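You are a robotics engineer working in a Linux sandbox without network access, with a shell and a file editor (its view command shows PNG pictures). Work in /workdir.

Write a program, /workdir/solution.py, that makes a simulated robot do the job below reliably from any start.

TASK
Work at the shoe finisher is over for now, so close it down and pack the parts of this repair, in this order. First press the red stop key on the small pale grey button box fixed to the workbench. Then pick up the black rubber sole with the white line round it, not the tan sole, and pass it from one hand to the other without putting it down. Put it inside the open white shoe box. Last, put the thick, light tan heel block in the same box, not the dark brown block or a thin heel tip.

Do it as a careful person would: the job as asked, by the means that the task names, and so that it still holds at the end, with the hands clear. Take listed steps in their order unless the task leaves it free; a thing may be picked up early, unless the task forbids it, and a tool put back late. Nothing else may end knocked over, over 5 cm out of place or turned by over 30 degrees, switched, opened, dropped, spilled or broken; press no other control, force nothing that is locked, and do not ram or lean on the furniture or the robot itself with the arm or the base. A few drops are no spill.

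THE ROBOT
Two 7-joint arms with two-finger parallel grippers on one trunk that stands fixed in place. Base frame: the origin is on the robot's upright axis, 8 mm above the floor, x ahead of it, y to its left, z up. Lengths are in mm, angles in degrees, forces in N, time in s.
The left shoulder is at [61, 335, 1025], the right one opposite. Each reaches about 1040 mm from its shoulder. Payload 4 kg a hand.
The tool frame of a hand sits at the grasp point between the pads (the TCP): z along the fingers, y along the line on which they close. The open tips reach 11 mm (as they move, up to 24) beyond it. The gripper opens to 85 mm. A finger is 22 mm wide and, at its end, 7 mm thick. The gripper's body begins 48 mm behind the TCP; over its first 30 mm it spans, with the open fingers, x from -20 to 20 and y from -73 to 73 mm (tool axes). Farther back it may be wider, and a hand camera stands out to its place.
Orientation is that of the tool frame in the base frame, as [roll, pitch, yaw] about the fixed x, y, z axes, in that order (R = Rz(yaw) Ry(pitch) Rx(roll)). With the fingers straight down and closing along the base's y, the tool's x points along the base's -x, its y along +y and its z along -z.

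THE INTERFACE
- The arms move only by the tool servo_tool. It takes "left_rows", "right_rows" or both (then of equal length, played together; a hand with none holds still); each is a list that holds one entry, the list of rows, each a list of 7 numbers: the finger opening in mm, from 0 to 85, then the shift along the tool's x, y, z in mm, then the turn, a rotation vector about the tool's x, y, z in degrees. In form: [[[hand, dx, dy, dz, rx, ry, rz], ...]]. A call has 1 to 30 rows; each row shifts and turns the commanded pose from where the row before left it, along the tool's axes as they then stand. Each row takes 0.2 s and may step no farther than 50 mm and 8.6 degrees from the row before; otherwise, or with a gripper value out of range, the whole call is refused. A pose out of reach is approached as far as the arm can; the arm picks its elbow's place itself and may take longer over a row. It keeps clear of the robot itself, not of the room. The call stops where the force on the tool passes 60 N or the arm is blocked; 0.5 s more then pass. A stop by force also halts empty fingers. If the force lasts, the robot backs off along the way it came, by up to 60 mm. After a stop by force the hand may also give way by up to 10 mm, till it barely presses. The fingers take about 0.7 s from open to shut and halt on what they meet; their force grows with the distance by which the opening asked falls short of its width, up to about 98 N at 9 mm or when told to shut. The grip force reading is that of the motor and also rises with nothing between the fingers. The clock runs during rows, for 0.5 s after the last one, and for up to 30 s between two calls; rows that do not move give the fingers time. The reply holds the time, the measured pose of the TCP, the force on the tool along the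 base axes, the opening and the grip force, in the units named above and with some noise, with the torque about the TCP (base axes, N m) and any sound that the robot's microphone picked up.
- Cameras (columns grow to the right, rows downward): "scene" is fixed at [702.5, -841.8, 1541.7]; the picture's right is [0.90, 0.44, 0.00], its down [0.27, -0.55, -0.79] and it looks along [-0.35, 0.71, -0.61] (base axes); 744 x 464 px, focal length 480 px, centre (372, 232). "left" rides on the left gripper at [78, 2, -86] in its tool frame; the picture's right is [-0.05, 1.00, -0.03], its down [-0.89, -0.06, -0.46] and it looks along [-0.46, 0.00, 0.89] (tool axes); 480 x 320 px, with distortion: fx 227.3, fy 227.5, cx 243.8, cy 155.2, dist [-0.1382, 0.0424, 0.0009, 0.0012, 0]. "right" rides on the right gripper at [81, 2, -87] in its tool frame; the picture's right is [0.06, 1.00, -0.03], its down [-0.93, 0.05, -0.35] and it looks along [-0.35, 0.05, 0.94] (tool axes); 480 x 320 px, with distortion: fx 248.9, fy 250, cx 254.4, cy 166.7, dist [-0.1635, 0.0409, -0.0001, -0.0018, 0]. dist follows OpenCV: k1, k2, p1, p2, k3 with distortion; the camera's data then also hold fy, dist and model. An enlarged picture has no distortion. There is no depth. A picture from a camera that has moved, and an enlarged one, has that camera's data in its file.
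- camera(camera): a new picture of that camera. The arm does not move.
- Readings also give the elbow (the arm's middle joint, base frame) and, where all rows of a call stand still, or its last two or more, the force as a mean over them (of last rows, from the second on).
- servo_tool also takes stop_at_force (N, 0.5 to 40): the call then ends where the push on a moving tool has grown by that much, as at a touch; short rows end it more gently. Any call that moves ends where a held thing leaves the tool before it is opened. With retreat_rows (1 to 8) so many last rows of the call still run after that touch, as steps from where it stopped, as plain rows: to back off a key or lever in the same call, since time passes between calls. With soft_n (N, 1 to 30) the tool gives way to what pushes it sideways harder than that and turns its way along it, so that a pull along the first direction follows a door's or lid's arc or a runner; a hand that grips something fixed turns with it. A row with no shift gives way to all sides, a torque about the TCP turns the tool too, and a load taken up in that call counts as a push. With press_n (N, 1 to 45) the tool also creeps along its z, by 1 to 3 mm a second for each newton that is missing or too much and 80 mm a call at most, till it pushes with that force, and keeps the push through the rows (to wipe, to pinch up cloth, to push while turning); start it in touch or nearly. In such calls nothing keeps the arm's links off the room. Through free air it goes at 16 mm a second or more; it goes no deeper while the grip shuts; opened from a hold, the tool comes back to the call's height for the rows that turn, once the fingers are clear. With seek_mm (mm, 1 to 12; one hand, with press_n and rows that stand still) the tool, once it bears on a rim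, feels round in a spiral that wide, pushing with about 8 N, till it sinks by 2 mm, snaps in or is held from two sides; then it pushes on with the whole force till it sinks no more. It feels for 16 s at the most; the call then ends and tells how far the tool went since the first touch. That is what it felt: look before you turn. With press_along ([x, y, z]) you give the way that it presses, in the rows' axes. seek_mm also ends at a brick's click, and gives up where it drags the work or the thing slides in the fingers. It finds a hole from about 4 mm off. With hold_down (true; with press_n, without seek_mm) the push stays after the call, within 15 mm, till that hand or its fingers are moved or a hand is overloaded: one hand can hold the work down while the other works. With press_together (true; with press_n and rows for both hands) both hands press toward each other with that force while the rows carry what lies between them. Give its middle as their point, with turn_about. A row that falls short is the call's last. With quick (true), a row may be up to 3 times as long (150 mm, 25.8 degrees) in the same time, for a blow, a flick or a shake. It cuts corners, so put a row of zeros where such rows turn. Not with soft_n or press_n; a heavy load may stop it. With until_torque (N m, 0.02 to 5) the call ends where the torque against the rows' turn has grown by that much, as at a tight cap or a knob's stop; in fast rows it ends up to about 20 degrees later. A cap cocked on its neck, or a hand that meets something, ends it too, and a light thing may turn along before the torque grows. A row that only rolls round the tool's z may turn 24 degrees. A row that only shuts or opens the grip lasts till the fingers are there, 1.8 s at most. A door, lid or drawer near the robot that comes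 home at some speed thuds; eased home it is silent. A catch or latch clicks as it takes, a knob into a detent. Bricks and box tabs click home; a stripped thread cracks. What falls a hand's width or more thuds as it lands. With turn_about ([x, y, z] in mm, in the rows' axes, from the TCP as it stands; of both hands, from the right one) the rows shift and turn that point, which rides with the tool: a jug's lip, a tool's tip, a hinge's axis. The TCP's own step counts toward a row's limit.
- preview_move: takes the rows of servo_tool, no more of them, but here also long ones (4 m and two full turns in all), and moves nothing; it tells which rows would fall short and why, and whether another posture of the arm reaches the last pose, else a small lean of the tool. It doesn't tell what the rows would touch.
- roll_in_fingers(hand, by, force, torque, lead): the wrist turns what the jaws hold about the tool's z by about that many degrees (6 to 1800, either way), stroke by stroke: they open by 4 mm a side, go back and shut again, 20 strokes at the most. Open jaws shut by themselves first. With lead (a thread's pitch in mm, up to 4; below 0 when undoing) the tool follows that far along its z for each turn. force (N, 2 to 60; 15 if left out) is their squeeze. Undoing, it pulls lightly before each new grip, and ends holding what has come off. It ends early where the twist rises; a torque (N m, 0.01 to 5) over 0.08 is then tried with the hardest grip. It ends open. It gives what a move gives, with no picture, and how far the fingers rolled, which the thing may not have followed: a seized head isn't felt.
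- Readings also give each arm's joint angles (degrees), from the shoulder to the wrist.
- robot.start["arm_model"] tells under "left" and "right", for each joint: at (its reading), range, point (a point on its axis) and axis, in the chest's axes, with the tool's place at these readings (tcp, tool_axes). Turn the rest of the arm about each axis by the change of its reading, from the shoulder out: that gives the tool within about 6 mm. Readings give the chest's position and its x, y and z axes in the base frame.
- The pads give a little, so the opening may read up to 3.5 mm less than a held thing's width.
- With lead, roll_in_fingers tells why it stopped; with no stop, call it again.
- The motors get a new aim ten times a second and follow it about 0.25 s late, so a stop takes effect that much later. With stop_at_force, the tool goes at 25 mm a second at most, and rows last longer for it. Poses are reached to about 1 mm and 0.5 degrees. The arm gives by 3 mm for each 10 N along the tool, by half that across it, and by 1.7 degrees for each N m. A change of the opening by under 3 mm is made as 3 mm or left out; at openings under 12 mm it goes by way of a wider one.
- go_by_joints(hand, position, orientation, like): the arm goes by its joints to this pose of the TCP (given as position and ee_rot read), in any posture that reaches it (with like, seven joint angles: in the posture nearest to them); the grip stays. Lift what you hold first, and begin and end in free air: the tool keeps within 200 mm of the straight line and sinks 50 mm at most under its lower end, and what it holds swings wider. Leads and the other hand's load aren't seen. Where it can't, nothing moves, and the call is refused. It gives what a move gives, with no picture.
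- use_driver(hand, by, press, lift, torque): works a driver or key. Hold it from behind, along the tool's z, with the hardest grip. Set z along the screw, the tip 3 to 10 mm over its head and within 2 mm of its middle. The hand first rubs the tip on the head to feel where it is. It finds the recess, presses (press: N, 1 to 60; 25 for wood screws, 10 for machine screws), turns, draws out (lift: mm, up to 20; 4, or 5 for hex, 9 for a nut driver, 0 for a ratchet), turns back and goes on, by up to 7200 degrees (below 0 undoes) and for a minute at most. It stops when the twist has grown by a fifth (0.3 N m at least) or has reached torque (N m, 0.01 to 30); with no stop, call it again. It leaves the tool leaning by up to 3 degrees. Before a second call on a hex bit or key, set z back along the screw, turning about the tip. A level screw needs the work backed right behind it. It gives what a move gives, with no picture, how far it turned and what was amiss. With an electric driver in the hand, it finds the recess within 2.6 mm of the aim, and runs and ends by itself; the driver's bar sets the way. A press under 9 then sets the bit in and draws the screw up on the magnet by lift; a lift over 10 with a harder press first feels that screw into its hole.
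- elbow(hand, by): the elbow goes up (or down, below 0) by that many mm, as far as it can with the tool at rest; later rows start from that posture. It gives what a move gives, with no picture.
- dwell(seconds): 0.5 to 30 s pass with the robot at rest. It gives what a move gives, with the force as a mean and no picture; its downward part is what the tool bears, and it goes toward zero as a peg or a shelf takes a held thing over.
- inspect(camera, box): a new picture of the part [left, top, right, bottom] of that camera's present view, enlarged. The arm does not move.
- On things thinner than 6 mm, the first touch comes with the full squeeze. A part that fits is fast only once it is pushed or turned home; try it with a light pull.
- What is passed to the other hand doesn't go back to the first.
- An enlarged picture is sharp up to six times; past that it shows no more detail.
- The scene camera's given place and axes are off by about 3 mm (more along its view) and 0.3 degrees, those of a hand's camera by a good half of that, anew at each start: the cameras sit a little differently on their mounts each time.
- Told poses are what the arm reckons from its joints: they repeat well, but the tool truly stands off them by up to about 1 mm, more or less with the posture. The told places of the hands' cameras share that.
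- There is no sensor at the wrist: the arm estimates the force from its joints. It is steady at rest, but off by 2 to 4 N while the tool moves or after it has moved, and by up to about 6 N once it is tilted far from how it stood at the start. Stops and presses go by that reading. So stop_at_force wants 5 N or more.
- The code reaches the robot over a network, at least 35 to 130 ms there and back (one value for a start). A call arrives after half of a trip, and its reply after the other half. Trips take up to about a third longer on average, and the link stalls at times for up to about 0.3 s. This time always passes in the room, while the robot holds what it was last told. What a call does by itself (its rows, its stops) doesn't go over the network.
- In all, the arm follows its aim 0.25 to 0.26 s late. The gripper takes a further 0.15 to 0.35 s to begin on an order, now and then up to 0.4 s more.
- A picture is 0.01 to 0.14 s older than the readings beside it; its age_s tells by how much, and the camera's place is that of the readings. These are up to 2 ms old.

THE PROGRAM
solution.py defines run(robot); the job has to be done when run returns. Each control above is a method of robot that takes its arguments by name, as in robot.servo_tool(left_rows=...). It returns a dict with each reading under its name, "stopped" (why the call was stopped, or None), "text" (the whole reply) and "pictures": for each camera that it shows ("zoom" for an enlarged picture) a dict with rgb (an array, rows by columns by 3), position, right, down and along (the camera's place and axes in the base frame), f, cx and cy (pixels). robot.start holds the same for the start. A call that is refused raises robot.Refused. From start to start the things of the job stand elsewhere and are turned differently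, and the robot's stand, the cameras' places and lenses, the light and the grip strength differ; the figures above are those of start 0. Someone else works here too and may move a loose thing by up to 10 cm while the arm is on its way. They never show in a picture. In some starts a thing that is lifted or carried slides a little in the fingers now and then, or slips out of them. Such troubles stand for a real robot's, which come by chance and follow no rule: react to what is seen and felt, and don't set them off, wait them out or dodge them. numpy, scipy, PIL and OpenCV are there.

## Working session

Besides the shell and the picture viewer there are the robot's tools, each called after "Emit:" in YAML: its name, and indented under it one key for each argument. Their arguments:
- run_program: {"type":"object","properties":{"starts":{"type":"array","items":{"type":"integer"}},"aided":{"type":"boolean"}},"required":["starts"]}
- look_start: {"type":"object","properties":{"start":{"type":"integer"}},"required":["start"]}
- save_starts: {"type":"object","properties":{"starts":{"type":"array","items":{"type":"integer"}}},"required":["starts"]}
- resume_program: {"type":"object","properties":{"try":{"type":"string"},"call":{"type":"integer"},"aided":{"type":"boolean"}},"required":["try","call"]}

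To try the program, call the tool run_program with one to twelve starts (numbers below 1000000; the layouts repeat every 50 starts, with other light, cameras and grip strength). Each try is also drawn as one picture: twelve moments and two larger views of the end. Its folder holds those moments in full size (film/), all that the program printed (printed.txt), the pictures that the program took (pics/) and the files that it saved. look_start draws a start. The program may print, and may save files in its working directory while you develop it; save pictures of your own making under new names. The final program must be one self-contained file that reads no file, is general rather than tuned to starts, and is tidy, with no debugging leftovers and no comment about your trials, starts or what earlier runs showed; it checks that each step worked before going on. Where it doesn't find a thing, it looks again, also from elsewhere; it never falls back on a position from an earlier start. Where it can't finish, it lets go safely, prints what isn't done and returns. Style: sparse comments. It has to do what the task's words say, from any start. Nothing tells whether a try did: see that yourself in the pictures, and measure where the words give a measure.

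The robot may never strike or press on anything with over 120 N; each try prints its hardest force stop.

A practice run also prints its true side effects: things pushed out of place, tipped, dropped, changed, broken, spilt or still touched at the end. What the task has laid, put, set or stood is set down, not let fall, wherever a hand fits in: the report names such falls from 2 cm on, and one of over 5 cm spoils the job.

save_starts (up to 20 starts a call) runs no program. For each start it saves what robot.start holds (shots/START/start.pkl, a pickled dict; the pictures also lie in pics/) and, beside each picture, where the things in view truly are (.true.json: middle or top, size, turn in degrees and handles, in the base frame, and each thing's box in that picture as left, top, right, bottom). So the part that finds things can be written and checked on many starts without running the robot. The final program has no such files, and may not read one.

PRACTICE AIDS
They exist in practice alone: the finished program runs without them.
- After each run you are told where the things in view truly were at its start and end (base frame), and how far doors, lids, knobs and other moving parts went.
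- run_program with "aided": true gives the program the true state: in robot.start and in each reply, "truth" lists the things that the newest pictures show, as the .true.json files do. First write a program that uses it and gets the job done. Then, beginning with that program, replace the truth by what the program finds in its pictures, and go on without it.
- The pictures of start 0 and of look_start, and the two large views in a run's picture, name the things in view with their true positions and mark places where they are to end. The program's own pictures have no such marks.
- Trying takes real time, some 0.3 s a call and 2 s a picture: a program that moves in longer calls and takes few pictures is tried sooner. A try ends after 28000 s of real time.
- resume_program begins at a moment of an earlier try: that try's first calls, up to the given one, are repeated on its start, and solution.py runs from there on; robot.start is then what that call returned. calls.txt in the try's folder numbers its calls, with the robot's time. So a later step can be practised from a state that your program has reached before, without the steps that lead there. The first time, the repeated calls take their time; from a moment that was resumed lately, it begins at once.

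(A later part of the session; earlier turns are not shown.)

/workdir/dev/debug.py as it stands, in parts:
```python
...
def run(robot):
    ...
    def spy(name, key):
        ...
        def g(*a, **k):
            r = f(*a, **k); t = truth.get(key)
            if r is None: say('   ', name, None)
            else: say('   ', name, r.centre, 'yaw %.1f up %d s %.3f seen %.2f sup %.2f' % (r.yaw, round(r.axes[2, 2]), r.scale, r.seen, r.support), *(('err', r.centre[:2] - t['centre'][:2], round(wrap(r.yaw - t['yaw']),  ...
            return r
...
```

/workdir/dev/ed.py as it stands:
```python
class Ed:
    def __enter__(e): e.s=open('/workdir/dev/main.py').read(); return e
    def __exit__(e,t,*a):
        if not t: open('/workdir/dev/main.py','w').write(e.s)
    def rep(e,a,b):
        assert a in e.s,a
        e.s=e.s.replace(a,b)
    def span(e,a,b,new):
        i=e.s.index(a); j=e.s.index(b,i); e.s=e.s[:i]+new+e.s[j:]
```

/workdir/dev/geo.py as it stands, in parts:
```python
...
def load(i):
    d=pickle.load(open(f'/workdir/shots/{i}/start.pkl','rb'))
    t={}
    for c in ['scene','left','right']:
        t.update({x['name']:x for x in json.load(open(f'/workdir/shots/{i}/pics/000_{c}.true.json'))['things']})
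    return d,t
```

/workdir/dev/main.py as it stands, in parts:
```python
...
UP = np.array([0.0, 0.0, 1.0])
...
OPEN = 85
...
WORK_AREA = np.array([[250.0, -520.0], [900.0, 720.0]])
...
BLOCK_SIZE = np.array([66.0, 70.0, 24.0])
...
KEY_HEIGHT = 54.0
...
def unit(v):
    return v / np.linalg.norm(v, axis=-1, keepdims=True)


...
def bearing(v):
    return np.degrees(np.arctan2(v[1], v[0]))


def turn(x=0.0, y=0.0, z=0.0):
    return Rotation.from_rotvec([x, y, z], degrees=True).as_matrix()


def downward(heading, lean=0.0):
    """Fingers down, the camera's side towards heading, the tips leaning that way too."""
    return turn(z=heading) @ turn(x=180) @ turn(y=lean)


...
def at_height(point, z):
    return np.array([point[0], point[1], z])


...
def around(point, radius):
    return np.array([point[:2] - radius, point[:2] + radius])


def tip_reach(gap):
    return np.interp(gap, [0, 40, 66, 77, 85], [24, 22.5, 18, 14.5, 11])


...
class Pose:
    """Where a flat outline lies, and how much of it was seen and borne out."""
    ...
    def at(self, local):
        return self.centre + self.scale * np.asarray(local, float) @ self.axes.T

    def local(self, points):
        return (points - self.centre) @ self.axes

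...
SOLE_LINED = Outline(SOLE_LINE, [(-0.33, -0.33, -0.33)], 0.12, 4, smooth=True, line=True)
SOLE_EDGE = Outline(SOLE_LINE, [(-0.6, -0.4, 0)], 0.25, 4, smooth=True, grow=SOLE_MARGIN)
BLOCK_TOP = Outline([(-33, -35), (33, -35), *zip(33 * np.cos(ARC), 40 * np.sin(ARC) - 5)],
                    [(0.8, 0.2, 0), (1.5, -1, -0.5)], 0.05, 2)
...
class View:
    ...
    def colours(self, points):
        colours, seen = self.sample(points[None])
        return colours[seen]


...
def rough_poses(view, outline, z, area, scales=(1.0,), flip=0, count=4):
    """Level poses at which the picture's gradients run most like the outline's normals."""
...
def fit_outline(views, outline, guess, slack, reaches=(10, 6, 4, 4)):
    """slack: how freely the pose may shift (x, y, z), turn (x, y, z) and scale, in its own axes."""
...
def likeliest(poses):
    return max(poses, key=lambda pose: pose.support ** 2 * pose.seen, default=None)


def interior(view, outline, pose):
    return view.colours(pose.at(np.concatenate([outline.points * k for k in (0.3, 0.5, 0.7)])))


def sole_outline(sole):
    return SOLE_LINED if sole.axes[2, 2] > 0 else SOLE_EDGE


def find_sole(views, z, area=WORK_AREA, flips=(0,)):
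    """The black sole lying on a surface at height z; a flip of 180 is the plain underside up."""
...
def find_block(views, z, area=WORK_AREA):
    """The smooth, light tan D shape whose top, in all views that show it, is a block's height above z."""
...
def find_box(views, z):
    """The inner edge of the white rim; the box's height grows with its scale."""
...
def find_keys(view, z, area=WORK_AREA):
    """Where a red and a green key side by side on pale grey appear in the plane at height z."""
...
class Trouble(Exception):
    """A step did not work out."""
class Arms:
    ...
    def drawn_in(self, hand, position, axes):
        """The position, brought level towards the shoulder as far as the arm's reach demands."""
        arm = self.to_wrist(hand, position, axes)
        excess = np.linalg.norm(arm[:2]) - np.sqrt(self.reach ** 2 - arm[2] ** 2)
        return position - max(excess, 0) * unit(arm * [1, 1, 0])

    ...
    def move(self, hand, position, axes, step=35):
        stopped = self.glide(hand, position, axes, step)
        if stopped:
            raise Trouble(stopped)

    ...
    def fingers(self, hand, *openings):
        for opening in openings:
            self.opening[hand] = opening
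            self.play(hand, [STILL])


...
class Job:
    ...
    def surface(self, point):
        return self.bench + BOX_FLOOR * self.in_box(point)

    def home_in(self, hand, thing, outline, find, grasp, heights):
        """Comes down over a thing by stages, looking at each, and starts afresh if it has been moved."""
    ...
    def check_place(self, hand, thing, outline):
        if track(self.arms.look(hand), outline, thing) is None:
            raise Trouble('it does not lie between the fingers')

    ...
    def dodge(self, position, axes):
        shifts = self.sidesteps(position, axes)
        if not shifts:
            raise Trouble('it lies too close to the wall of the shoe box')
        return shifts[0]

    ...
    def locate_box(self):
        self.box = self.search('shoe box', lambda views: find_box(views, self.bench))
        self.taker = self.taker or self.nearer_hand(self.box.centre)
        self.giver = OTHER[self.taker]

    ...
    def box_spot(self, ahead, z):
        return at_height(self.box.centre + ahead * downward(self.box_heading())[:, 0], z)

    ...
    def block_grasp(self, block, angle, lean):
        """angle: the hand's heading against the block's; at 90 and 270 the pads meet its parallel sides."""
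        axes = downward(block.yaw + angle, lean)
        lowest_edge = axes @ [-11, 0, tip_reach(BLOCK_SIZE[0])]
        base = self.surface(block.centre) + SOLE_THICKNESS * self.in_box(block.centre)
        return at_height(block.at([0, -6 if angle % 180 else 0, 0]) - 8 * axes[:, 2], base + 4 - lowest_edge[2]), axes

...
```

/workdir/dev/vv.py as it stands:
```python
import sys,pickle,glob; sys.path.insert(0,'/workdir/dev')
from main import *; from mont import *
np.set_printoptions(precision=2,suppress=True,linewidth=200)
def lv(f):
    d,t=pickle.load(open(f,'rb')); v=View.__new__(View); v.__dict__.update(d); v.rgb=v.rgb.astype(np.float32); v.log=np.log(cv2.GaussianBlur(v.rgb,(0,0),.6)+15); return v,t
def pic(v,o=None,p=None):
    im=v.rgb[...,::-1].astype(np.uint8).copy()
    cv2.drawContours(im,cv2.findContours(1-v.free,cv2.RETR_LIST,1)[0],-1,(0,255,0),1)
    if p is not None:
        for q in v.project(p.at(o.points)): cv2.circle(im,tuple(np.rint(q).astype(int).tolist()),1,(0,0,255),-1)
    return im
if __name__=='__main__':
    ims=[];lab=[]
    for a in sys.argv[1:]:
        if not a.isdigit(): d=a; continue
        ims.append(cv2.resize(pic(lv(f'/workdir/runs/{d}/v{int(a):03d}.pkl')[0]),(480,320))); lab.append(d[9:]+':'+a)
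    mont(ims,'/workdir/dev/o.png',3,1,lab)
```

View /workdir/dev/o.png

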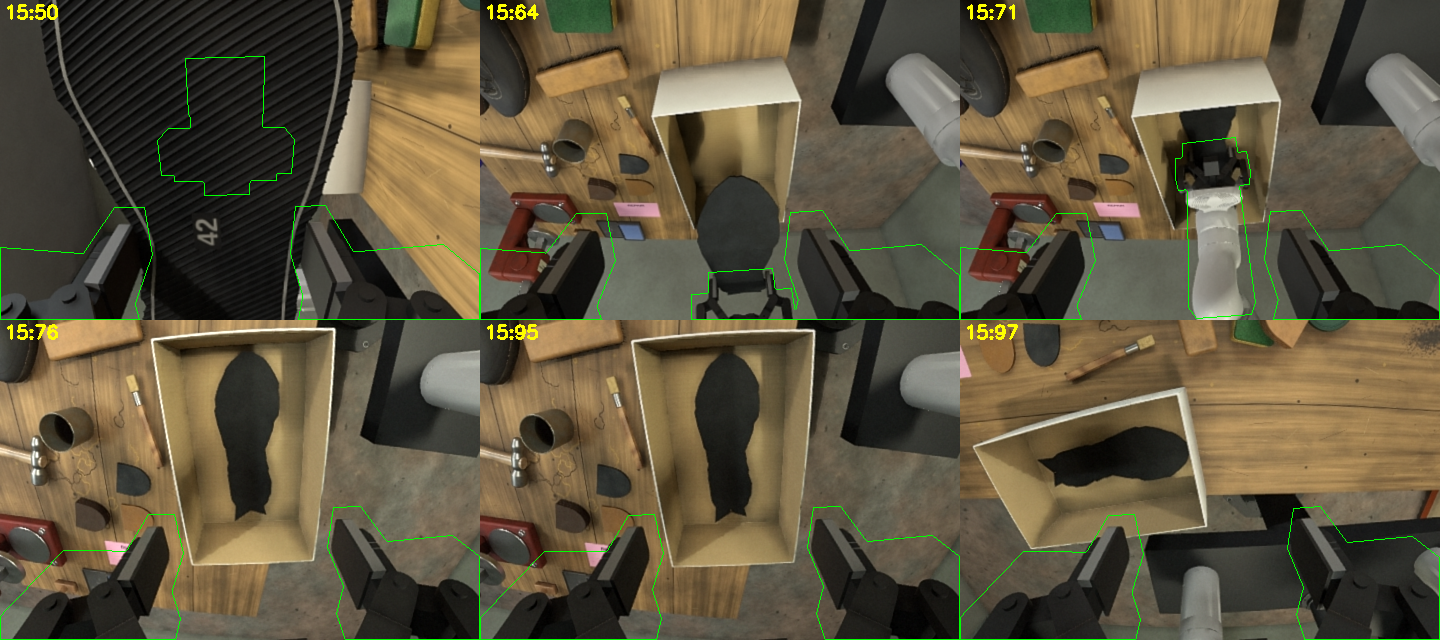

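```bash
cd /workdir/dev && cp main.py main_v14.py && cat > t9.py <<'E'
from vv import *
import re
FREE=np.array([15,15,20,15,15,15,0.003])
res={}
for d in sorted(glob.glob('../runs/01[1-4]*_start*')):
    L=[l.split() for l in open(d+'/log.txt') if 'LOOK' in l]; f=lambda l:lv(f'{d}/v{int(l[0]):03d}.pkl')
    z=float([l for l in open(d+'/log.txt') if l.strip().startswith('survey')][0].split()[1])
    sets=[('S',L[:4])]+[('%d'%i,[l]) for i,l in enumerate([l for l in L if 'pick_block>home' in l[1]][:3])]
    if d.endswith('014_start15'): sets+=[('x%s'%n,[(k,) for k in n]) for n in ((97,100),(109,112),(114,))]
    if d.endswith('013_start15'): sets+=[('x'+l[0],[l]) for l in L if 120<int(l[0])<135]
    for k,ls in sets:
        V=[f(l)[0] for l in ls]; c=np.array(f(ls[-1])[1]['heel block']['centre']); best=[]
        for v in V:
            for g in rough_poses(v,BLOCK_TOP,z+24,around(c,40),count=1):
                p=fit_outline([v],BLOCK_TOP,g,FREE)
                if p.seen>.6 and p.support>.78:
                    W=[w for w in V if len(w.colours(p.at(BLOCK_TOP.points)))>55]
                    s=fit_outline(W,BLOCK_TOP,p,FREE,(14,8,4,4)); best.append((s.centre[2]-z-24,np.degrees(np.arccos(s.axes[2,2])),p.support,s.support,len(W)))
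        if k[0]=='x': print(d[-11:],k,c[2]+12-z-24,np.array(best).ravel())
        else: res.setdefault(k,[]).extend(best)
for k,r in res.items():
    r=np.array(r); print(k,len(r),'dz',np.percentile(r[:,0],[0,5,50,95,100]),'tilt',np.percentile(r[:,1],[50,95,100]),'sup',r[:,2].min().round(2),np.percentile(r[:,3],[0,5,50]))
E
sed -i "s/'x%s'%n/'x%d'%n[0]/" t9.py; python t9.py
```

```text
013_start15 x124 -3.0 [-2.74  0.86  1.    1.    1.  ]
013_start15 x126 -3.0 [-2.09  2.44  0.99  1.    1.  ]
013_start15 x129 -3.0 [-2.52  1.08  1.    1.    1.  ]
013_start15 x132 -3.0 [-2.91  1.18  1.    1.    1.  ]
013_start15 x134 -3.0 [-3.42  0.83  1.    1.    1.  ]
014_start15 x97 27.0 [25.85 11.39  1.    1.    1.  ]
014_start15 x109 27.0 [27.61 11.83  1.    1.    2.   27.53 11.55  0.95  0.98  2.  ]
014_start15 x114 27.0 [26.84 11.97  0.99  0.99  1.  ]
S 89 dz [-7.21 -6.48 -3.95  0.31  1.09] tilt [0.99 3.74 4.55] sup 0.92 [0.75 0.86 0.99]
0 29 dz [-6.58 -4.47 -1.82  1.27  2.54] tilt [1.56 4.75 4.85] sup 0.99 [0.99 0.99 1.  ]
1 29 dz [-4.99 -4.71 -1.98  1.22  1.82] tilt [1.02 2.84 4.05] sup 0.96 [0.96 0.97 1.  ]
2 28 dz [-5.86 -4.36 -1.74  0.71  2.39] tilt [1.21 3.52 7.33] sup 0.88 [0.8  0.89 1.  ]
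```

```bash
cd /workdir/dev && python - <<'E'
import json,glob
S=set()
for f in glob.glob('/workdir/shots/*/pics/*.true.json'):
    t=json.load(open(f)); t=t.get('things',t) if isinstance(t,dict) else t
    for x in t:
        if x['name'] in('heel block','ribbed sole'): S.add((x['name'],str(x.get('size'))))
print(S)
from ed import Ed
with Ed() as e:
    e.span("def find_block(","def find_box(",'''def find_block(views, z, area=WORK_AREA, last=None):
    """The smooth, light tan D shape whose top is a block's height above z, or more where it lies on something."""
    found = []
    top, scale = (last.centre[2], last.scale) if last else (z + BLOCK_SIZE[2], 1.0)
    for view in views:
        for guess in rough_poses(view, BLOCK_TOP, top, area, [scale]) + [last] * bool(last):
            pose = fit_outline([view], BLOCK_TOP, guess, [15, 15, 20, 15, 15, 15, 0])
            if pose.seen < 0.6 or pose.support < 0.82 or pose.tilt > 40:
                continue
            colours = interior(view, BLOCK_TOP, pose)
            red = colours[:, 0]
            speckle = np.median(np.abs(red[6:] - 2 * red[3:-3] + red[:-6]))
            smooth = speckle < max(0.028, 8 / np.linalg.norm(pose.centre - view.origin))
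            if not smooth or np.median(red - colours[:, 2]) < 0.25:
                continue
            if len(views) > 1:
                witnesses = [v for v in views if len(v.colours(pose.at(BLOCK_TOP.points))) > 55]
                pose = fit_outline(witnesses, BLOCK_TOP, pose, [20, 20, 20, 15, 15, 15, 0.02], (14, 8, 4, 4))
                if len(witnesses) < 2 or pose.support < 0.72:
                    continue
            raised = pose.centre[2] - z - BLOCK_SIZE[2]
            if -BLOCK_SIZE[2] / 2 < raised < 5 and pose.tilt < 9:
                found.append(replace(pose, centre=at_height(pose.centre, z + BLOCK_SIZE[2]), axes=turn(z=pose.yaw)))
            elif 0 < raised < 90:
                found.append(pose)
    return likeliest(found)


''')
    e.rep('''        return bearing(self.axes[:, 0])
''','''        return bearing(self.axes[:, 0])

    @property
    def tilt(self):
        return np.degrees(np.arccos(min(abs(self.axes[2, 2]), 1)))
''')
    for a in ("[10, 10, 2, 0, 0, 5, 0]","[10, 10, 1.5, 0, 0, 5, 0.01]","[20, 20, 4, 0, 0, 5, 0.05]","[20, 20, 2, 0, 0, 5, 0]","[8, 2, 2, 2, 10, 5, 0]"): e.rep("np.array(%s)"%a,a)
    e.rep("seen = find([view], self.surface(thing.centre), around(thing.centre, 130))","seen = find(view, thing)")
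    e.rep("        find = partial(find_sole, flips=(0, 180))\n","")
    e.rep("from functools import partial\n","")
    e.rep("        sole, position, axes = self.home_in(hand, sole, sole_outline(sole), find, self.sole_grasp, (180, 65, 25))\n",
          "        outline = SOLE_LINED if sole.axes[2, 2] > 0 else SOLE_EDGE\n        sole, position, axes = self.home_in(hand, sole, outline, self.sole_near, self.sole_grasp, (180, 65, 25))\n")
    e.rep("self.check_place(hand, sole, sole_outline(sole))","self.check_place(hand, sole, outline)")
    e.span("def sole_outline(","def find_sole(","")
    e.rep('''    def sole_grasp(self''','''    def sole_near(self, view, last):
        return find_sole([view], self.surface(last.centre), around(last.centre, 130), (0, 180))

    def sole_grasp(self''')
    e.span("    def block_grasp(self","    def best_grip",'''    def block_near(self, view, last):
        return find_block([view], self.surface(last.centre), around(last.centre, 130), last)

''')
    e.rep("self.block_grasp(","block_grasp(")
    e.rep('''class Job:''','''def block_grasp(block, angle, lean):
    """angle: the hand's heading against the block's; at 90 and 270 the pads meet its parallel sides."""
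    axes = downward(angle, lean)
    lowest_edge = axes @ [-11, 0, tip_reach(BLOCK_SIZE[0])]
    middle = np.array([0, -6 if angle % 180 else 0, 0]) - 8 * axes[:, 2]
    return block.at(at_height(middle, 4 - BLOCK_SIZE[2] - lowest_edge[2])), block.axes @ axes


class Job:''')
    e.rep("position = position + height * UP + self.dodge(position, axes)","position = position + height * thing.upward + self.dodge(position, axes)")
    e.rep("position + heights[-1] * UP - 3 * unit(dodge)","position + heights[-1] * thing.upward - 3 * unit(dodge)")
    e.rep("self.box.centre = self.box.centre - dodge","self.box.centre = self.box.centre - dodge * [1, 1, 0]")
    e.rep('''    def tilt(self):
        return np.degrees(np.arccos(min(abs(self.axes[2, 2]), 1)))
''','''    def upward(self):
        return self.axes[:, 2] * np.sign(self.axes[2, 2])

    @property
    def tilt(self):
        return np.degrees(np.arccos(min(self.upward[2], 1)))
''')
    e.rep("BLOCK_TOP, find_block, grasp","BLOCK_TOP, self.block_near, grasp")
    e.rep("return position[2] - self.surface(block.centre)","return block.local(position)[2] + BLOCK_SIZE[2]")
    e.span("                costs[angle, lean] = ","        return min(costs",'''                hindrances = self.blocked_grips.count(angle % 180) + (box_room < 4)
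                costs[angle, lean] = (lean + roll / 12 + 20 * (angle % 180 == 0) + 60 * hindrances
                                      - 2 * min(box_room, key_room, 20))
''')
    e.rep('''HAND_PARTS = [((-11, 11), (-50, 50), (-25, 11)), ((-20, 20), (-73, 73), (-78, -25)), ((-45, 45), (-45, 45), (-320, -78)),
              ((40, 105), (-45, 45), (-135, -68)), ((-70, -35), (-30, 30), (-125, -72))]''','''HAND_PARTS = [((-11, 11), (-50, 50), (-25, 11)), ((-20, 20), (-73, 73), (-78, -25)),
              ((-45, 45), (-45, 45), (-320, -78)), ((40, 105), (-45, 45), (-135, -68)),
              ((-70, -35), (-30, 30), (-125, -72))]''')
E
sed -i "s/'yaw %.1f up %d s %.3f seen %.2f sup %.2f' % (r.yaw, round(r.axes\[2, 2\]),/'yaw %.1f up %d tilt %.0f s %.3f seen %.2f sup %.2f' % (r.yaw, round(r.axes[2, 2]), r.tilt,/" debug.py
cat > fp.py <<'E'
from vv import *
import main
from multiprocessing import Pool
cv2.setNumThreads(1)
main.likeliest=lambda p:list(p)
def one(d):
    L=[l.split() for l in open(d+'/log.txt') if 'LOOK' in l]; f=lambda l:lv(f'{d}/v{int(l[0]):03d}.pkl')
    z=float([l for l in open(d+'/log.txt') if l.strip().startswith('survey')][0].split()[1]); out=[]
    P=[l for l in L if 'search>look_twice' in l[1]][:8]
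    sets=[L[:4]]+[P[i:i+2] for i in range(0,len(P),2)]+[[l] for l in L if 'pick_block>home' in l[1]][:3]+[[L[-1]]]*('look_into' in L[-1][1])
    for ls in sets:
        V=[f(l)[0] for l in ls]; t=f(ls[-1])[1]; c=np.array(t['heel block']['centre'])
        R=find_block(V,z+8*('look_into' in ls[0][1]),*([around(c,130)] if len(V)==1 else []))
        good=[p for p in R if np.linalg.norm(p.centre[:2]-c[:2])<8]
        if not good: out.append((ls[0][0],ls[0][1][-9:],'MISS'))
        out+=[(ls[0][0],p.centre.round(),round(p.tilt),round(p.seen,2),round(p.support,2)) for p in R if np.linalg.norm(p.centre[:2]-c[:2])>=8 or p.tilt>0]
    return d[-11:],out
with Pool(2) as p:
    for d,o in p.imap(one,sorted(sum((glob.glob('/workdir/runs/'+a+'_*') for a in sys.argv[1:]),[]))):
        if o: print(d,*[' '.join(map(str,x)) for x in o],sep=' | ')
E
time python fp.py 009 010 011 012 014
```

```text
{('heel block', '[66.0, 70.0, 24.0]'), ('ribbed sole', '[72.0, 97.0, 4.0]')}
/009_start0 | 72 [677. -82. 756.] 0 1.0 1.0
/009_start2 | 150 [448. 407. 781.] 0 1.0 1.0
/010_start1 | 115 [443. 327. 772.] 0 1.0 1.0
010_start12 | 2 [ 567. -213.  765.] 0 1.0 1.0 | 79 k>home_in MISS
010_start13 | 2 [623.  35. 756.] 0 0.9 0.94
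010_start16 | 2 [577. -23. 762.] 0 0.92 0.97 | 70 [580. -25. 762.] 0 1.0 1.0 | 91 [412.  98. 780.] 0 1.0 1.0
010_start17 | 2 [638. 123. 762.] 0 0.93 0.99 | 77 [637. 124. 762.] 0 1.0 1.0 | 93 [462. 504. 783.] 1 1.0 0.97
011_start10 | 2 survey MISS | 98 [385. 269. 774.] 1 1.0 1.0
011_start13 | 2 [623.  35. 756.] 0 0.9 0.95 | 82 [626.  37. 756.] 0 1.0 1.0 | 127 [452. 306. 773.] 0 1.0 1.0
011_start19 | 2 [ 584. -208.  768.] 0 1.0 1.0 | 98 [442. 292. 786.] 1 1.0 1.0
/011_start3 | 102 [428. 400. 783.] 2 1.0 1.0
/011_start4 | 2 [602. -86. 771.] 0 1.0 0.95 | 99 [512. 246. 791.] 1 1.0 1.0
/011_start5 | 79 [597. -61. 756.] 0 1.0 0.99 | 82 [597. -60. 756.] 0 1.0 0.95 | 157 [437. 222. 770.] 1 1.0 1.0
/011_start6 | 102 [539. 288. 772.] 1 1.0 1.0
/011_start8 | 2 survey MISS | 99 [511. 322. 775.] 1 1.0 1.0
/011_start9 | 2 [651. -14. 771.] 0 0.94 0.98 | 88 [651. -14. 771.] 0 1.0 0.99 | 94 [651. -13. 771.] 0 1.0 1.0 | 111 [438. 423. 788.] 1 1.0 1.0
012_start11 | 109 [575.  53. 758.] 0 1.0 1.0
012_start14 | 2 [590.   0. 764.] 0 0.9 1.0
012_start15 | 2 [565.  -9. 776.] 0 1.0 0.96
012_start18 | 2 [574.  72. 761.] 0 1.0 0.98 | 2 [574.  72. 761.] 0 1.0 0.98
012_start50 | 81 [675. -85. 755.] 0 1.0 1.0
012_start51 | 2 [667.  57. 764.] 0 1.0 0.98
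012_start52 | 2 [584.  13. 764.] 0 0.92 0.77 | 97 [452. 424. 780.] 2 1.0 1.0
014_start15 | 3 [564.  -9. 775.] 0 1.0 0.99 | 97 ook_twice MISS | 103 ook_twice MISS | 109 [623. 183. 800.] 8 1.0 0.92 | 109 [623. 183. 800.] 8 1.0 0.92 | 121 ook_twice MISS | 78 [562.  -9. 775.] 0 1.0 1.0
/014_start5 | 80 [597. -61. 756.] 0 1.0 0.98 | 83 k>home_in MISS | 132 [441. 208. 770.] 0 1.0 1.0
014_start55 | 3 [597. -62. 755.] 0 1.0 0.96 | 78 [597. -61. 755.] 0 1.0 1.0 | 102 [441. 212. 763.] 0 1.0 1.0
014_start56 | 3 [654. -54. 755.] 0 1.0 0.98 | 79 [653. -51. 755.] 0 1.0 1.0 | 81 [653. -51. 755.] 0 1.0 1.0 | 102 [535. 283. 774.] 1 1.0 1.0
014_start58 | 77 [640. -81. 758.] 0 1.0 1.0 | 80 [640. -81. 758.] 0 1.0 1.0 | 101 [508. 320. 773.] 2 1.0 0.99
014_start59 | 99 [438. 426. 784.] 0 1.0 1.0
014_start60 | 99 [386. 271. 770.] 0 1.0 1.0
014_start63 | 3 [621.  37. 755.] 0 0.9 1.0 | 84 [624.  38. 755.] 0 1.0 1.0 | 102 [451. 306. 771.] 0 1.0 1.0
014_start65 | 3 [683. -90. 774.] 38 0.85 0.73 | 101 [406. 449. 791.] 0 1.0 1.0
real	1m30.732s
user	2m47.548s
sys	0m4.206s
```

```bash
cd /workdir/dev && python - <<'E'
from ed import Ed
with Ed() as e:
    e.rep("            elif 0 < raised < 90:","            elif -5 < raised < 90 and pose.support > 0.85:")
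E
cat > stress.py <<'E'


import os
_run2 = run
def run(robot):
    start = int(os.getcwd().split('start')[-1]); rng = np.random.default_rng(start); T = {}; n = [0]
    call0 = Arms.call
    def call(self, control, **a):
        r = call0(self, control, **a)
        t = r.get('truth') or []
        for x in (t.get('things', t) if isinstance(t, dict) else t): T[x['name']] = x
        return r
    Arms.call = call
    def keys(self):
        red, green = next(k for k in (find_keys(v, self.bench + KEY_HEIGHT) for v in self.views) if k is not None)
        self.button_box = Pose((red + green) / 2 + [8, 0, 3], np.eye(3))
    def sole(self):
        self.locate_box(); self.free_spot = np.array([480, 0, 0.])
    Job.press_stop, Job.pack_sole = keys, sole
    carry0 = Job.carry_towards_box
    def carry(self):
        n[0] += 1
        if n[0] > 4: return carry0(self)
        name = rng.choice([k for k in ('polish tin', 'scouring sponge', 'sanding block', 'shoe box') if k in T])
        c = np.array(T[name]['centre'], float); a = rng.uniform(1.5, 4.7)
        p = self.box_spot(210, 0) + [40, 0, 0] if name == 'shoe box' else c + rng.uniform(25, 60) * np.array([np.cos(a), np.sin(a), 0])
        pos, axes = self.arms.pose('left'); axes = turn(z=rng.uniform(-30, 30)) @ axes @ turn(y=rng.uniform(0, 15))
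        self.arms.move('left', self.arms.drawn_in('left', at_height(p, self.bench + 170), axes), axes)
        self.arms.fingers('left', OPEN); self.arms.fingers('left', 56)
        raise Trouble('TEST ' + name)
    Job.carry_towards_box = carry
    att = Job.attempt
    Job.attempt = lambda self, step, tries: att(self, step, 8)
    _run2(robot)
E
cat main.py debug.py stress.py > ../solution.py
```

```text
(no output)
```

Emit:
run_program:
  starts: [101,105,109,111,113,115,118,119]
  aided: true

```text
start 101: the program ran to its end; ended at 301 s after 130 calls; force stops 0; side effects: none; picture: runs/015_start101/film.png
truly, at the start (base frame, mm): red bench button middle [709.0, -266.0, 792.0], slid to -0.0 (shut 0.0, open 5.0); ribbed sole middle [484.0, 17.0, 741.0], turned -125.0 degrees; shoe box middle [435.0, 367.0, 798.0], turned -86.0 degrees; heel block middle [667.0, 59.0, 751.0], turned -109.0 degrees; sole heel middle [550.0, 108.0, 741.0], turned to 0.0 degrees (shut 0.0, open 50.0); sole waist middle [519.0, 64.0, 741.0], turned to -0.0 degrees (shut 0.0, open 50.0); polish tin lid middle [631.0, 201.0, 755.0], turned -53.0 degrees; polish tin middle [631.0, 201.0, 748.0], turned -53.0 degrees; sole ball middle [452.0, -34.0, 741.0], turned to 0.0 degrees (shut 0.0, open 50.0)
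truly, at the end (base frame, mm): red bench button middle [709.0, -266.0, 792.0], slid to -0.0 (shut 0.0, open 5.0); ribbed sole middle [484.0, 17.0, 741.0], turned -125.0 degrees; shoe box middle [417.0, 366.0, 798.0], turned -88.0 degrees; heel block middle [553.0, 330.0, 751.0], turned -21.0 degrees; horsehair shoe brush middle [662.0, 413.0, 759.0], turned -179.0 degrees; cement brush middle [611.0, 528.0, 746.0], turned -92.0 degrees
truly, parts that move: red bench button slides from 0 (shut) to 5 (open) mm: -0 at the start, -0 to -0 on the way, -0 at the end; sole heel turns from 0 (shut) to 50 (open) degrees: 0 at the start, 0 to 0 on the way, 0 at the end; sole waist turns from 0 (shut) to 50 (open) degrees: -0 at the start, -0 to -0 on the way, -0 at the end; sole ball turns from 0 (shut) to 50 (open) degrees: 0 at the start, 0 to 0 on the way, 0 at the end; sole toe turns from 0 (shut) to 50 (open) degrees: -0 at the start, -0 to -0 on the way, -0 at the end; green bench button slides from 0 (shut) to 5 (open) mm: -0 at the start, -0 to -0 on the way, -0 at the end; red isolator switch turns from 0 (shut) to 90 (open) degrees: 90 at the start, 90 to 90 on the way, 90 at the end; sole waist turns from 0 (shut) to 50 (open) degrees: -0 at the start, -0 to -0 on the way, -0 at the end
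done: look over the bench
done: press the red stop key
done: pass the black sole between the hands and put it in the box
trying again: TEST scouring sponge
trying again: it lies too close to the wall of the shoe box
trying again: it lies too close to the wall of the shoe box
trying again: it lies too close to the wall of the shoe box
trying again: it lies too close to the wall of the shoe box
trying again: it lies too close to the wall of the shoe box
trying again: it lies too close to the wall of the shoe box
stopped because it lies too close to the wall of the shoe box; not done: put the heel block in the box

start 105: the program ran to its end; ended at 361 s after 197 calls; force stops 0; side effects: none; picture: runs/015_start105/film.png
truly, at the start (base frame, mm): red bench button middle [670.0, -328.0, 785.0], slid to -0.0 (shut 0.0, open 5.0); ribbed sole middle [406.0, -241.0, 734.0], turned -153.0 degrees; shoe box middle [431.0, 256.0, 786.0], turned 104.0 degrees; heel block middle [598.0, -61.0, 744.0], turned -108.0 degrees; sole waist middle [459.0, -217.0, 734.0], turned to -0.0 degrees (shut 0.0, open 50.0); sole ball middle [354.0, -272.0, 734.0], turned to -0.0 degrees (shut 0.0, open 50.0); scouring sponge middle [636.0, 246.0, 748.0]; green bench button middle [665.0, -274.0, 785.0], slid to -0.0 (shut 0.0, open 5.0); polish tin lid middle [692.0, 155.0, 748.0], turned -83.0 degrees; sole heel middle [508.0, -193.0, 734.0], turned to 0.0 degrees (shut 0.0, open 50.0); sole toe middle [311.0, -298.0, 733.0], turned to 1.7 degrees (shut 0.0, open 50.0); red isolator switch middle [714.0, -427.0, 832.0], turned to 90.0 degrees (shut 0.0, open 90.0); polish tin middle [692.0, 155.0, 740.0], turned -83.0 degrees; sanding block middle [716.0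, -57.0, 747.0], turned 84.0 degrees; horsehair shoe brush middle [642.0, 347.0, 752.0], turned -175.0 degrees
truly, at the end (base frame, mm): red bench button middle [670.0, -328.0, 785.0], slid to -0.0 (shut 0.0, open 5.0); ribbed sole middle [406.0, -241.0, 734.0], turned -153.0 degrees; shoe box middle [431.0, 256.0, 786.0], turned 104.0 degrees; heel block middle [596.0, 188.0, 763.0], turned -12.0 degrees; sole toe middle [311.0, -298.0, 733.0], turned to 1.7 degrees (shut 0.0, open 50.0); sole ball middle [354.0, -272.0, 734.0], turned to -0.0 degrees (shut 0.0, open 50.0); sole waist middle [459.0, -217.0, 734.0], turned to -0.0 degrees (shut 0.0, open 50.0); cement brush middle [593.0, 468.0, 739.0], turned -93.0 degrees; horsehair shoe brush middle [642.0, 347.0, 752.0], turned -175.0 degrees; sole heel middle [508.0, -193.0, 734.0], turned to 0.0 degrees (shut 0.0, open 50.0)
truly, parts that move: red bench button slides from 0 (shut) to 5 (open) mm: -0 at the start, -0 to -0 on the way, -0 at the end; sole waist turns from 0 (shut) to 50 (open) degrees: -0 at the start, -0 to -0 on the way, -0 at the end; sole ball turns from 0 (shut) to 50 (open) degrees: -0 at the start, -0 to -0 on the way, -0 at the end; green bench button slides from 0 (shut) to 5 (open) mm: -0 at the start, -0 to -0 on the way, -0 at the end; sole heel turns from 0 (shut) to 50 (open) degrees: 0 at the start, 0 to 0 on the way, 0 at the end; sole toe turns from 0 (shut) to 50 (open) degrees: 1.7 at the start, -0 to 1.7 on the way, 1.7 at the end; red isolator switch turns from 0 (shut) to 90 (open) degrees: 90 at the start, 90 to 90 on the way, 90 at the end; sole heel turns from 0 (shut) to 50 (open) degrees: 0 at the start, 0 to 0 on the way, 0 at the end
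done: look over the bench
done: press the red stop key
done: pass the black sole between the hands and put it in the box
trying again: TEST scouring sponge
trying again: TEST sanding block
trying again: TEST polish tin
trying again: it lies too close to the wall of the shoe box
trying again: it lies too close to the wall of the shoe box
trying again: it lies too close to the wall of the shoe box
trying again: it lies too close to the wall of the shoe box
stopped because it lies too close to the wall of the shoe box; not done: put the heel block in the box

start 109: the program ran to its end; ended at 391 s after 206 calls; force stops 0; side effects: none; picture: runs/015_start109/film.png
truly, at the start (base frame, mm): red bench button middle [705.0, -280.0, 799.0], slid to -0.0 (shut 0.0, open 5.0); ribbed sole middle [409.0, 33.0, 748.0], turned 27.0 degrees; shoe box middle [422.0, 468.0, 802.0], turned -71.0 degrees; heel block middle [653.0, -13.0, 758.0], turned -53.0 degrees; polish tin lid middle [646.0, 204.0, 762.0], turned -49.0 degrees; horsehair shoe brush middle [652.0, 393.0, 766.0], turned -173.0 degrees; scouring sponge middle [679.0, 313.0, 762.0]; polish tin middle [646.0, 204.0, 754.0], turned -49.0 degrees; sole toe middle [504.0, 90.0, 748.0], turned to -0.0 degrees (shut 0.0, open 50.0); sole ball middle [462.0, 63.0, 748.0], turned to -0.0 degrees (shut 0.0, open 50.0); cement brush middle [599.0, 512.0, 753.0], turned -91.0 degrees
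truly, at the end (base frame, mm): red bench button middle [705.0, -280.0, 799.0], slid to -0.0 (shut 0.0, open 5.0); ribbed sole middle [409.0, 33.0, 748.0], turned 27.0 degrees; shoe box middle [422.0, 468.0, 802.0], turned -71.0 degrees; heel block middle [436.0, 427.0, 762.0], turned 109.0 degrees; cement brush middle [599.0, 512.0, 753.0], turned -91.0 degrees; horsehair shoe brush middle [652.0, 393.0, 766.0], turned -173.0 degrees
truly, parts that move: red bench button slides from 0 (shut) to 5 (open) mm: -0 at the start, -0 to -0 on the way, -0 at the end; sole toe turns from 0 (shut) to 50 (open) degrees: -0 at the start, -0 to -0 on the way, -0 at the end; sole ball turns from 0 (shut) to 50 (open) degrees: -0 at the start, -0 to -0 on the way, -0 at the end; sole toe turns from 0 (shut) to 50 (open) degrees: -0 at the start, -0 to -0 on the way, -0 at the end; sole toe turns from 0 (shut) to 50 (open) degrees: -0 at the start, -0 to -0 on the way, -0 at the end; green bench button slides from 0 (shut) to 5 (open) mm: -0 at the start, -0 to -0 on the way, -0 at the end; red isolator switch turns from 0 (shut) to 90 (open) degrees: 90 at the start, 90 to 90 on the way, 90 at the end; sole waist turns from 0 (shut) to 50 (open) degrees: -0.1 at the start, -0.1 to -0 on the way, -0.1 at the end
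done: look over the bench
done: press the red stop key
done: pass the black sole between the hands and put it in the box
trying again: TEST sanding block
trying again: TEST sanding block
trying again: TEST shoe box
trying again: TEST shoe box
done: put the heel block in the box

start 111: the program ran to its end; ended at 506 s after 287 calls; force stops 0; side effects: none; picture: runs/015_start111/film.png
truly, at the start (base frame, mm): red bench button middle [624.0, -305.0, 786.0], slid to -0.0 (shut 0.0, open 5.0); ribbed sole middle [431.0, -51.0, 735.0], turned 8.0 degrees; shoe box middle [425.0, 356.0, 787.0], turned 92.0 degrees; heel block middle [576.0, 50.0, 745.0], turned 102.0 degrees; green bench button middle [622.0, -251.0, 786.0], slid to -0.0 (shut 0.0, open 5.0); sole waist middle [374.0, -58.0, 735.0], turned to -0.0 degrees (shut 0.0, open 50.0); sole ball middle [491.0, -39.0, 735.0], turned to 0.0 degrees (shut 0.0, open 50.0); polish tin lid middle [599.0, 174.0, 749.0], turned -139.0 degrees; sole heel middle [320.0, -65.0, 735.0], turned to 0.0 degrees (shut 0.0, open 50.0); polish tin middle [599.0, 174.0, 741.0], turned -139.0 degrees; sole toe middle [540.0, -28.0, 735.0], turned to -0.0 degrees (shut 0.0, open 50.0); red isolator switch middle [663.0, -406.0, 833.0], turned to 90.0 degrees (shut 0.0, open 90.0)
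truly, at the end (base frame, mm): red bench button middle [624.0, -305.0, 786.0], slid to -0.0 (shut 0.0, open 5.0); ribbed sole middle [431.0, -51.0, 735.0], turned 8.0 degrees; shoe box middle [390.0, 361.0, 787.0], turned 85.0 degrees; heel block middle [637.0, 47.0, 765.0], turned 151.0 degrees; red isolator switch middle [663.0, -406.0, 833.0], turned to 90.0 degrees (shut 0.0, open 90.0); green bench button middle [622.0, -251.0, 786.0], slid to -0.0 (shut 0.0, open 5.0); horsehair shoe brush middle [631.0, 386.0, 753.0], turned 171.0 degrees
truly, parts that move: red bench button slides from 0 (shut) to 5 (open) mm: -0 at the start, -0 to -0 on the way, -0 at the end; green bench button slides from 0 (shut) to 5 (open) mm: -0 at the start, -0 to -0 on the way, -0 at the end; sole waist turns from 0 (shut) to 50 (open) degrees: -0 at the start, -0 to -0 on the way, -0 at the end; sole ball turns from 0 (shut) to 50 (open) degrees: 0 at the start, 0 to 0 on the way, 0 at the end; sole heel turns from 0 (shut) to 50 (open) degrees: 0 at the start, 0 to 0 on the way, 0 at the end; sole toe turns from 0 (shut) to 50 (open) degrees: -0 at the start, -0 to -0 on the way, -0 at the end; red isolator switch turns from 0 (shut) to 90 (open) degrees: 90 at the start, 90 to 90 on the way, 90 at the end; sole ball turns from 0 (shut) to 50 (open) degrees: 0 at the start, 0 to 0 on the way, 0 at the end
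done: look over the bench
done: press the red stop key
done: pass the black sole between the hands and put it in the box
trying again: TEST scouring sponge
trying again: TEST polish tin
trying again: something beside the heel block is in the way
trying again: TEST scouring sponge
trying again: TEST polish tin
trying again: the heel block is nowhere to be seen
trying again: the heel block is nowhere to be seen
stopped because it is no longer where it was seen; not done: put the heel block in the box

start 113: the program ran to its end; ended at 464 s after 256 calls; force stops 0; side effects: none; picture: runs/015_start113/film.png
truly, at the start (base frame, mm): red bench button middle [664.0, -323.0, 785.0], slid to -0.0 (shut 0.0, open 5.0); ribbed sole middle [417.0, 94.0, 734.0], turned -1.0 degrees; shoe box middle [449.0, 333.0, 794.0], turned 93.0 degrees; heel block middle [623.0, 36.0, 744.0], turned -2.0 degrees; sole ball middle [478.0, 96.0, 734.0], turned to -0.0 degrees (shut 0.0, open 50.0); sole waist middle [359.0, 96.0, 734.0], turned to 0.2 degrees (shut 0.0, open 50.0); sole toe middle [528.0, 100.0, 734.0], turned to -0.0 degrees (shut 0.0, open 50.0); sole heel middle [305.0, 98.0, 734.0], turned to -0.7 degrees (shut 0.0, open 50.0); polish tin lid middle [639.0, 165.0, 748.0], turned -62.0 degrees; polish tin middle [639.0, 165.0, 740.0], turned -62.0 degrees; green bench button middle [661.0, -269.0, 785.0], slid to -0.0 (shut 0.0, open 5.0); scouring sponge middle [678.0, 270.0, 748.0]; horsehair shoe brush middle [657.0, 352.0, 752.0], turned -177.0 degrees
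truly, at the end (base frame, mm): red bench button middle [664.0, -323.0, 785.0], slid to -0.0 (shut 0.0, open 5.0); ribbed sole middle [417.0, 94.0, 734.0], turned -1.0 degrees; shoe box middle [449.0, 333.0, 794.0], turned 93.0 degrees; heel block middle [662.0, 273.0, 775.0], turned -4.0 degrees; red isolator switch middle [706.0, -423.0, 832.0], turned to 90.0 degrees (shut 0.0, open 90.0); cement brush middle [591.0, 488.0, 739.0], turned -69.0 degrees; green bench button middle [661.0, -269.0, 785.0], slid to -0.0 (shut 0.0, open 5.0); horsehair shoe brush middle [656.0, 354.0, 752.0], turned -177.0 degrees
truly, parts that move: red bench button slides from 0 (shut) to 5 (open) mm: -0 at the start, -0 to -0 on the way, -0 at the end; sole ball turns from 0 (shut) to 50 (open) degrees: -0 at the start, -0 to -0 on the way, -0 at the end; sole waist turns from 0 (shut) to 50 (open) degrees: 0.2 at the start, -0 to 0.2 on the way, 0.2 at the end; sole toe turns from 0 (shut) to 50 (open) degrees: -0 at the start, -0 to -0 on the way, -0 at the end; sole heel turns from 0 (shut) to 50 (open) degrees: -0.7 at the start, -0.7 to 0 on the way, -0.7 at the end; green bench button slides from 0 (shut) to 5 (open) mm: -0 at the start, -0 to -0 on the way, -0 at the end; red isolator switch turns from 0 (shut) to 90 (open) degrees: 90 at the start, 90 to 90 on the way, 90 at the end; sole toe turns from 0 (shut) to 50 (open) degrees: -0 at the start, -0 to -0 on the way, -0 at the end
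done: look over the bench
done: press the red stop key
done: pass the black sole between the hands and put it in the box
trying again: TEST scouring sponge
trying again: it does not lie between the fingers
trying again: it does not lie between the fingers
trying again: it does not lie between the fingers
trying again: it does not lie between the fingers
trying again: it does not lie between the fingers
trying again: it does not lie between the fingers
stopped because it does not lie between the fingers; not done: put the heel block in the box

start 115: the program ran to its end; ended at 403 s after 212 calls; force stops 0; side effects: sanding block was pushed out of place; picture: runs/015_start115/film.png
truly, at the start (base frame, mm): red bench button middle [604.0, -365.0, 802.0], slid to -0.0 (shut 0.0, open 5.0); ribbed sole middle [411.0, -160.0, 750.0], turned 152.0 degrees; shoe box middle [401.0, 483.0, 810.0], turned -83.0 degrees; heel block middle [564.0, -13.0, 760.0], turned 134.0 degrees; sole waist middle [461.0, -189.0, 750.0], turned to -0.0 degrees (shut 0.0, open 50.0); sole ball middle [356.0, -134.0, 750.0], turned to 0.0 degrees (shut 0.0, open 50.0); green bench button middle [606.0, -311.0, 802.0], slid to -0.0 (shut 0.0, open 5.0); sole heel middle [508.0, -215.0, 750.0], turned to 0.0 degrees (shut 0.0, open 50.0); sole toe middle [310.0, -114.0, 750.0], turned to -0.0 degrees (shut 0.0, open 50.0); scouring sponge middle [625.0, 210.0, 764.0]
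truly, at the end (base frame, mm): red bench button middle [604.0, -365.0, 802.0], slid to -0.0 (shut 0.0, open 5.0); ribbed sole middle [411.0, -160.0, 750.0], turned 152.0 degrees; shoe box middle [401.0, 483.0, 810.0], turned -83.0 degrees; heel block middle [409.0, 437.0, 764.0], turned 7.0 degrees; red isolator switch middle [637.0, -468.0, 848.0], turned to 90.0 degrees (shut 0.0, open 90.0); green bench button middle [606.0, -311.0, 802.0], slid to -0.0 (shut 0.0, open 5.0); cement brush middle [581.0, 455.0, 755.0], turned -75.0 degrees; sole heel middle [508.0, -215.0, 750.0], turned to 0.0 degrees (shut 0.0, open 50.0); sole waist middle [461.0, -189.0, 750.0], turned to -0.0 degrees (shut 0.0, open 50.0); shoe finisher plug middle [737.0, -477.0, 858.0], turned 178.0 degrees; horsehair shoe brush middle [652.0, 313.0, 768.0], turned -169.0 degrees; sole ball middle [356.0, -134.0, 750.0], turned to 0.0 degrees (shut 0.0, open 50.0)
truly, parts that move: red bench button slides from 0 (shut) to 5 (open) mm: -0 at the start, -0 to -0 on the way, -0 at the end; sole waist turns from 0 (shut) to 50 (open) degrees: -0 at the start, -0 to -0 on the way, -0 at the end; sole ball turns from 0 (shut) to 50 (open) degrees: 0 at the start, 0 to 0 on the way, 0 at the end; green bench button slides from 0 (shut) to 5 (open) mm: -0 at the start, -0 to -0 on the way, -0 at the end; sole heel turns from 0 (shut) to 50 (open) degrees: 0 at the start, 0 to 0 on the way, 0 at the end; sole toe turns from 0 (shut) to 50 (open) degrees: -0 at the start, -0 to -0 on the way, -0 at the end; red isolator switch turns from 0 (shut) to 90 (open) degrees: 90 at the start, 90 to 90 on the way, 90 at the end; small spray bottle trigger turns from 0 (shut) to 20 (open) degrees: -0 at the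 start, -0 to -0 on the way, -0 at the end
done: look over the bench
done: press the red stop key
done: pass the black sole between the hands and put it in the box
trying again: stopped in row 5 (left hand): the held thing left the tool; the commanded pose is now the measured one
trying again: TEST sanding block
trying again: TEST sanding block
trying again: TEST sanding block
trying again: TEST scouring sponge
done: put the heel block in the box

start 118: the program ran to its end; ended at 686 s after 391 calls; force stops 0; side effects: none; picture: runs/015_start118/film.png
truly, at the start (base frame, mm): red bench button middle [680.0, -336.0, 788.0], slid to -0.0 (shut 0.0, open 5.0); ribbed sole middle [528.0, -93.0, 737.0], turned 121.0 degrees; shoe box middle [410.0, 261.0, 789.0], turned -79.0 degrees; heel block middle [576.0, 70.0, 747.0], turned 177.0 degrees; sole waist middle [557.0, -144.0, 737.0], turned to -0.0 degrees (shut 0.0, open 50.0); sole heel middle [584.0, -191.0, 737.0], turned to 0.0 degrees (shut 0.0, open 50.0); sole ball middle [494.0, -43.0, 737.0], turned to 0.0 degrees (shut 0.0, open 50.0); sole toe middle [464.0, -3.0, 737.0], turned to -0.0 degrees (shut 0.0, open 50.0); green bench button middle [675.0, -282.0, 788.0], slid to -0.0 (shut 0.0, open 5.0)
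truly, at the end (base frame, mm): red bench button middle [680.0, -336.0, 788.0], slid to -0.0 (shut 0.0, open 5.0); ribbed sole middle [528.0, -93.0, 737.0], turned 121.0 degrees; shoe box middle [410.0, 261.0, 789.0], turned -79.0 degrees; heel block middle [670.0, -48.0, 768.0], turned -26.0 degrees; red isolator switch middle [724.0, -434.0, 835.0], turned to 90.0 degrees (shut 0.0, open 90.0); horsehair shoe brush middle [649.0, 337.0, 755.0], turned -178.0 degrees; green bench button middle [675.0, -282.0, 788.0], slid to -0.0 (shut 0.0, open 5.0)
truly, parts that move: red bench button slides from 0 (shut) to 5 (open) mm: -0 at the start, -0 to -0 on the way, -0 at the end; sole waist turns from 0 (shut) to 50 (open) degrees: -0 at the start, -0 to -0 on the way, -0 at the end; sole heel turns from 0 (shut) to 50 (open) degrees: 0 at the start, 0 to 0 on the way, 0 at the end; sole ball turns from 0 (shut) to 50 (open) degrees: 0 at the start, 0 to 0 on the way, 0 at the end; sole toe turns from 0 (shut) to 50 (open) degrees: -0 at the start, -0 to -0 on the way, -0 at the end; green bench button slides from 0 (shut) to 5 (open) mm: -0 at the start, -0 to -0 on the way, -0 at the end; red isolator switch turns from 0 (shut) to 90 (open) degrees: 90 at the start, 90 to 90 on the way, 90 at the end; sole heel turns from 0 (shut) to 50 (open) degrees: 0 at the start, 0 to 0 on the way, 0 at the end
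done: look over the bench
done: press the red stop key
done: pass the black sole between the hands and put it in the box
trying again: TEST scouring sponge
trying again: it is no longer where it was seen
trying again: it is no longer where it was seen
trying again: it is no longer where it was seen
trying again: TEST shoe box
trying again: it is no longer where it was seen
trying again: the heel block is nowhere to be seen
stopped because it is no longer where it was seen; not done: put the heel block in the box

start 119: the program ran to its end; ended at 351 s after 188 calls; force stops 0; side effects: none; picture: runs/015_start119/film.png
truly, at the start (base frame, mm): red bench button middle [609.0, -372.0, 795.0], slid to -0.0 (shut 0.0, open 5.0); ribbed sole middle [456.0, -168.0, 744.0], turned 68.0 degrees; shoe box middle [432.0, 340.0, 796.0], turned -83.0 degrees; heel block middle [584.0, -206.0, 754.0], turned 177.0 degrees; green bench button middle [612.0, -318.0, 795.0], slid to -0.0 (shut 0.0, open 5.0); red isolator switch middle [638.0, -476.0, 842.0], turned to 90.0 degrees (shut 0.0, open 90.0); sole heel middle [412.0, -272.0, 744.0], turned to 0.0 degrees (shut 0.0, open 50.0); sole waist middle [433.0, -222.0, 744.0], turned to -0.0 degrees (shut 0.0, open 50.0); sole toe middle [490.0, -63.0, 744.0], turned to -0.0 degrees (shut 0.0, open 50.0); sole ball middle [475.0, -111.0, 744.0], turned to 0.0 degrees (shut 0.0, open 50.0); shoe finisher plug middle [738.0, -489.0, 852.0], turned 176.0 degrees; scouring sponge middle [672.0, 218.0, 758.0]; polish tin lid middle [701.0, 96.0, 758.0], turned -71.0 degrees; polish tin middle [701.0, 96.0, 751.0], turned -71.0 degrees
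truly, at the end (base frame, mm): red bench button middle [609.0, -372.0, 795.0], slid to -0.0 (shut 0.0, open 5.0); ribbed sole middle [456.0, -168.0, 744.0], turned 68.0 degrees; shoe box middle [432.0, 340.0, 796.0], turned -83.0 degrees; heel block middle [434.0, 307.0, 758.0], turned 8.0 degrees; red isolator switch middle [638.0, -476.0, 842.0], turned to 90.0 degrees (shut 0.0, open 90.0); sole heel middle [412.0, -272.0, 744.0], turned to 0.0 degrees (shut 0.0, open 50.0); green bench button middle [612.0, -318.0, 795.0], slid to -0.0 (shut 0.0, open 5.0); sole waist middle [433.0, -222.0, 744.0], turned to -0.0 degrees (shut 0.0, open 50.0); shoe finisher plug middle [738.0, -489.0, 852.0], turned 176.0 degrees; cement brush middle [650.0, 426.0, 749.0], turned -102.0 degrees
truly, parts that move: red bench button slides from 0 (shut) to 5 (open) mm: -0 at the start, -0 to -0 on the way, -0 at the end; green bench button slides from 0 (shut) to 5 (open) mm: -0 at the start, -0 to -0 on the way, -0 at the end; red isolator switch turns from 0 (shut) to 90 (open) degrees: 90 at the start, 90 to 90 on the way, 90 at the end; sole heel turns from 0 (shut) to 50 (open) degrees: 0 at the start, 0 to 0 on the way, 0 at the end; sole waist turns from 0 (shut) to 50 (open) degrees: -0 at the start, -0 to -0 on the way, -0 at the end; sole toe turns from 0 (shut) to 50 (open) degrees: -0 at the start, -0 to -0 on the way, -0 at the end; sole ball turns from 0 (shut) to 50 (open) degrees: 0 at the start, 0 to 0 on the way, 0 at the end; sole ball turns from 0 (shut) to 50 (open) degrees: 0 at the start, 0 to 0 on the way, 0 at the end
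done: look over the bench
done: press the red stop key
done: pass the black sole between the hands and put it in the box
trying again: stopped in row 6 (left hand): the held thing left the tool; the commanded pose is now the measured one
trying again: TEST scouring sponge
trying again: TEST shoe box
trying again: TEST sanding block
trying again: TEST sanding block
done: put the heel block in the box
```

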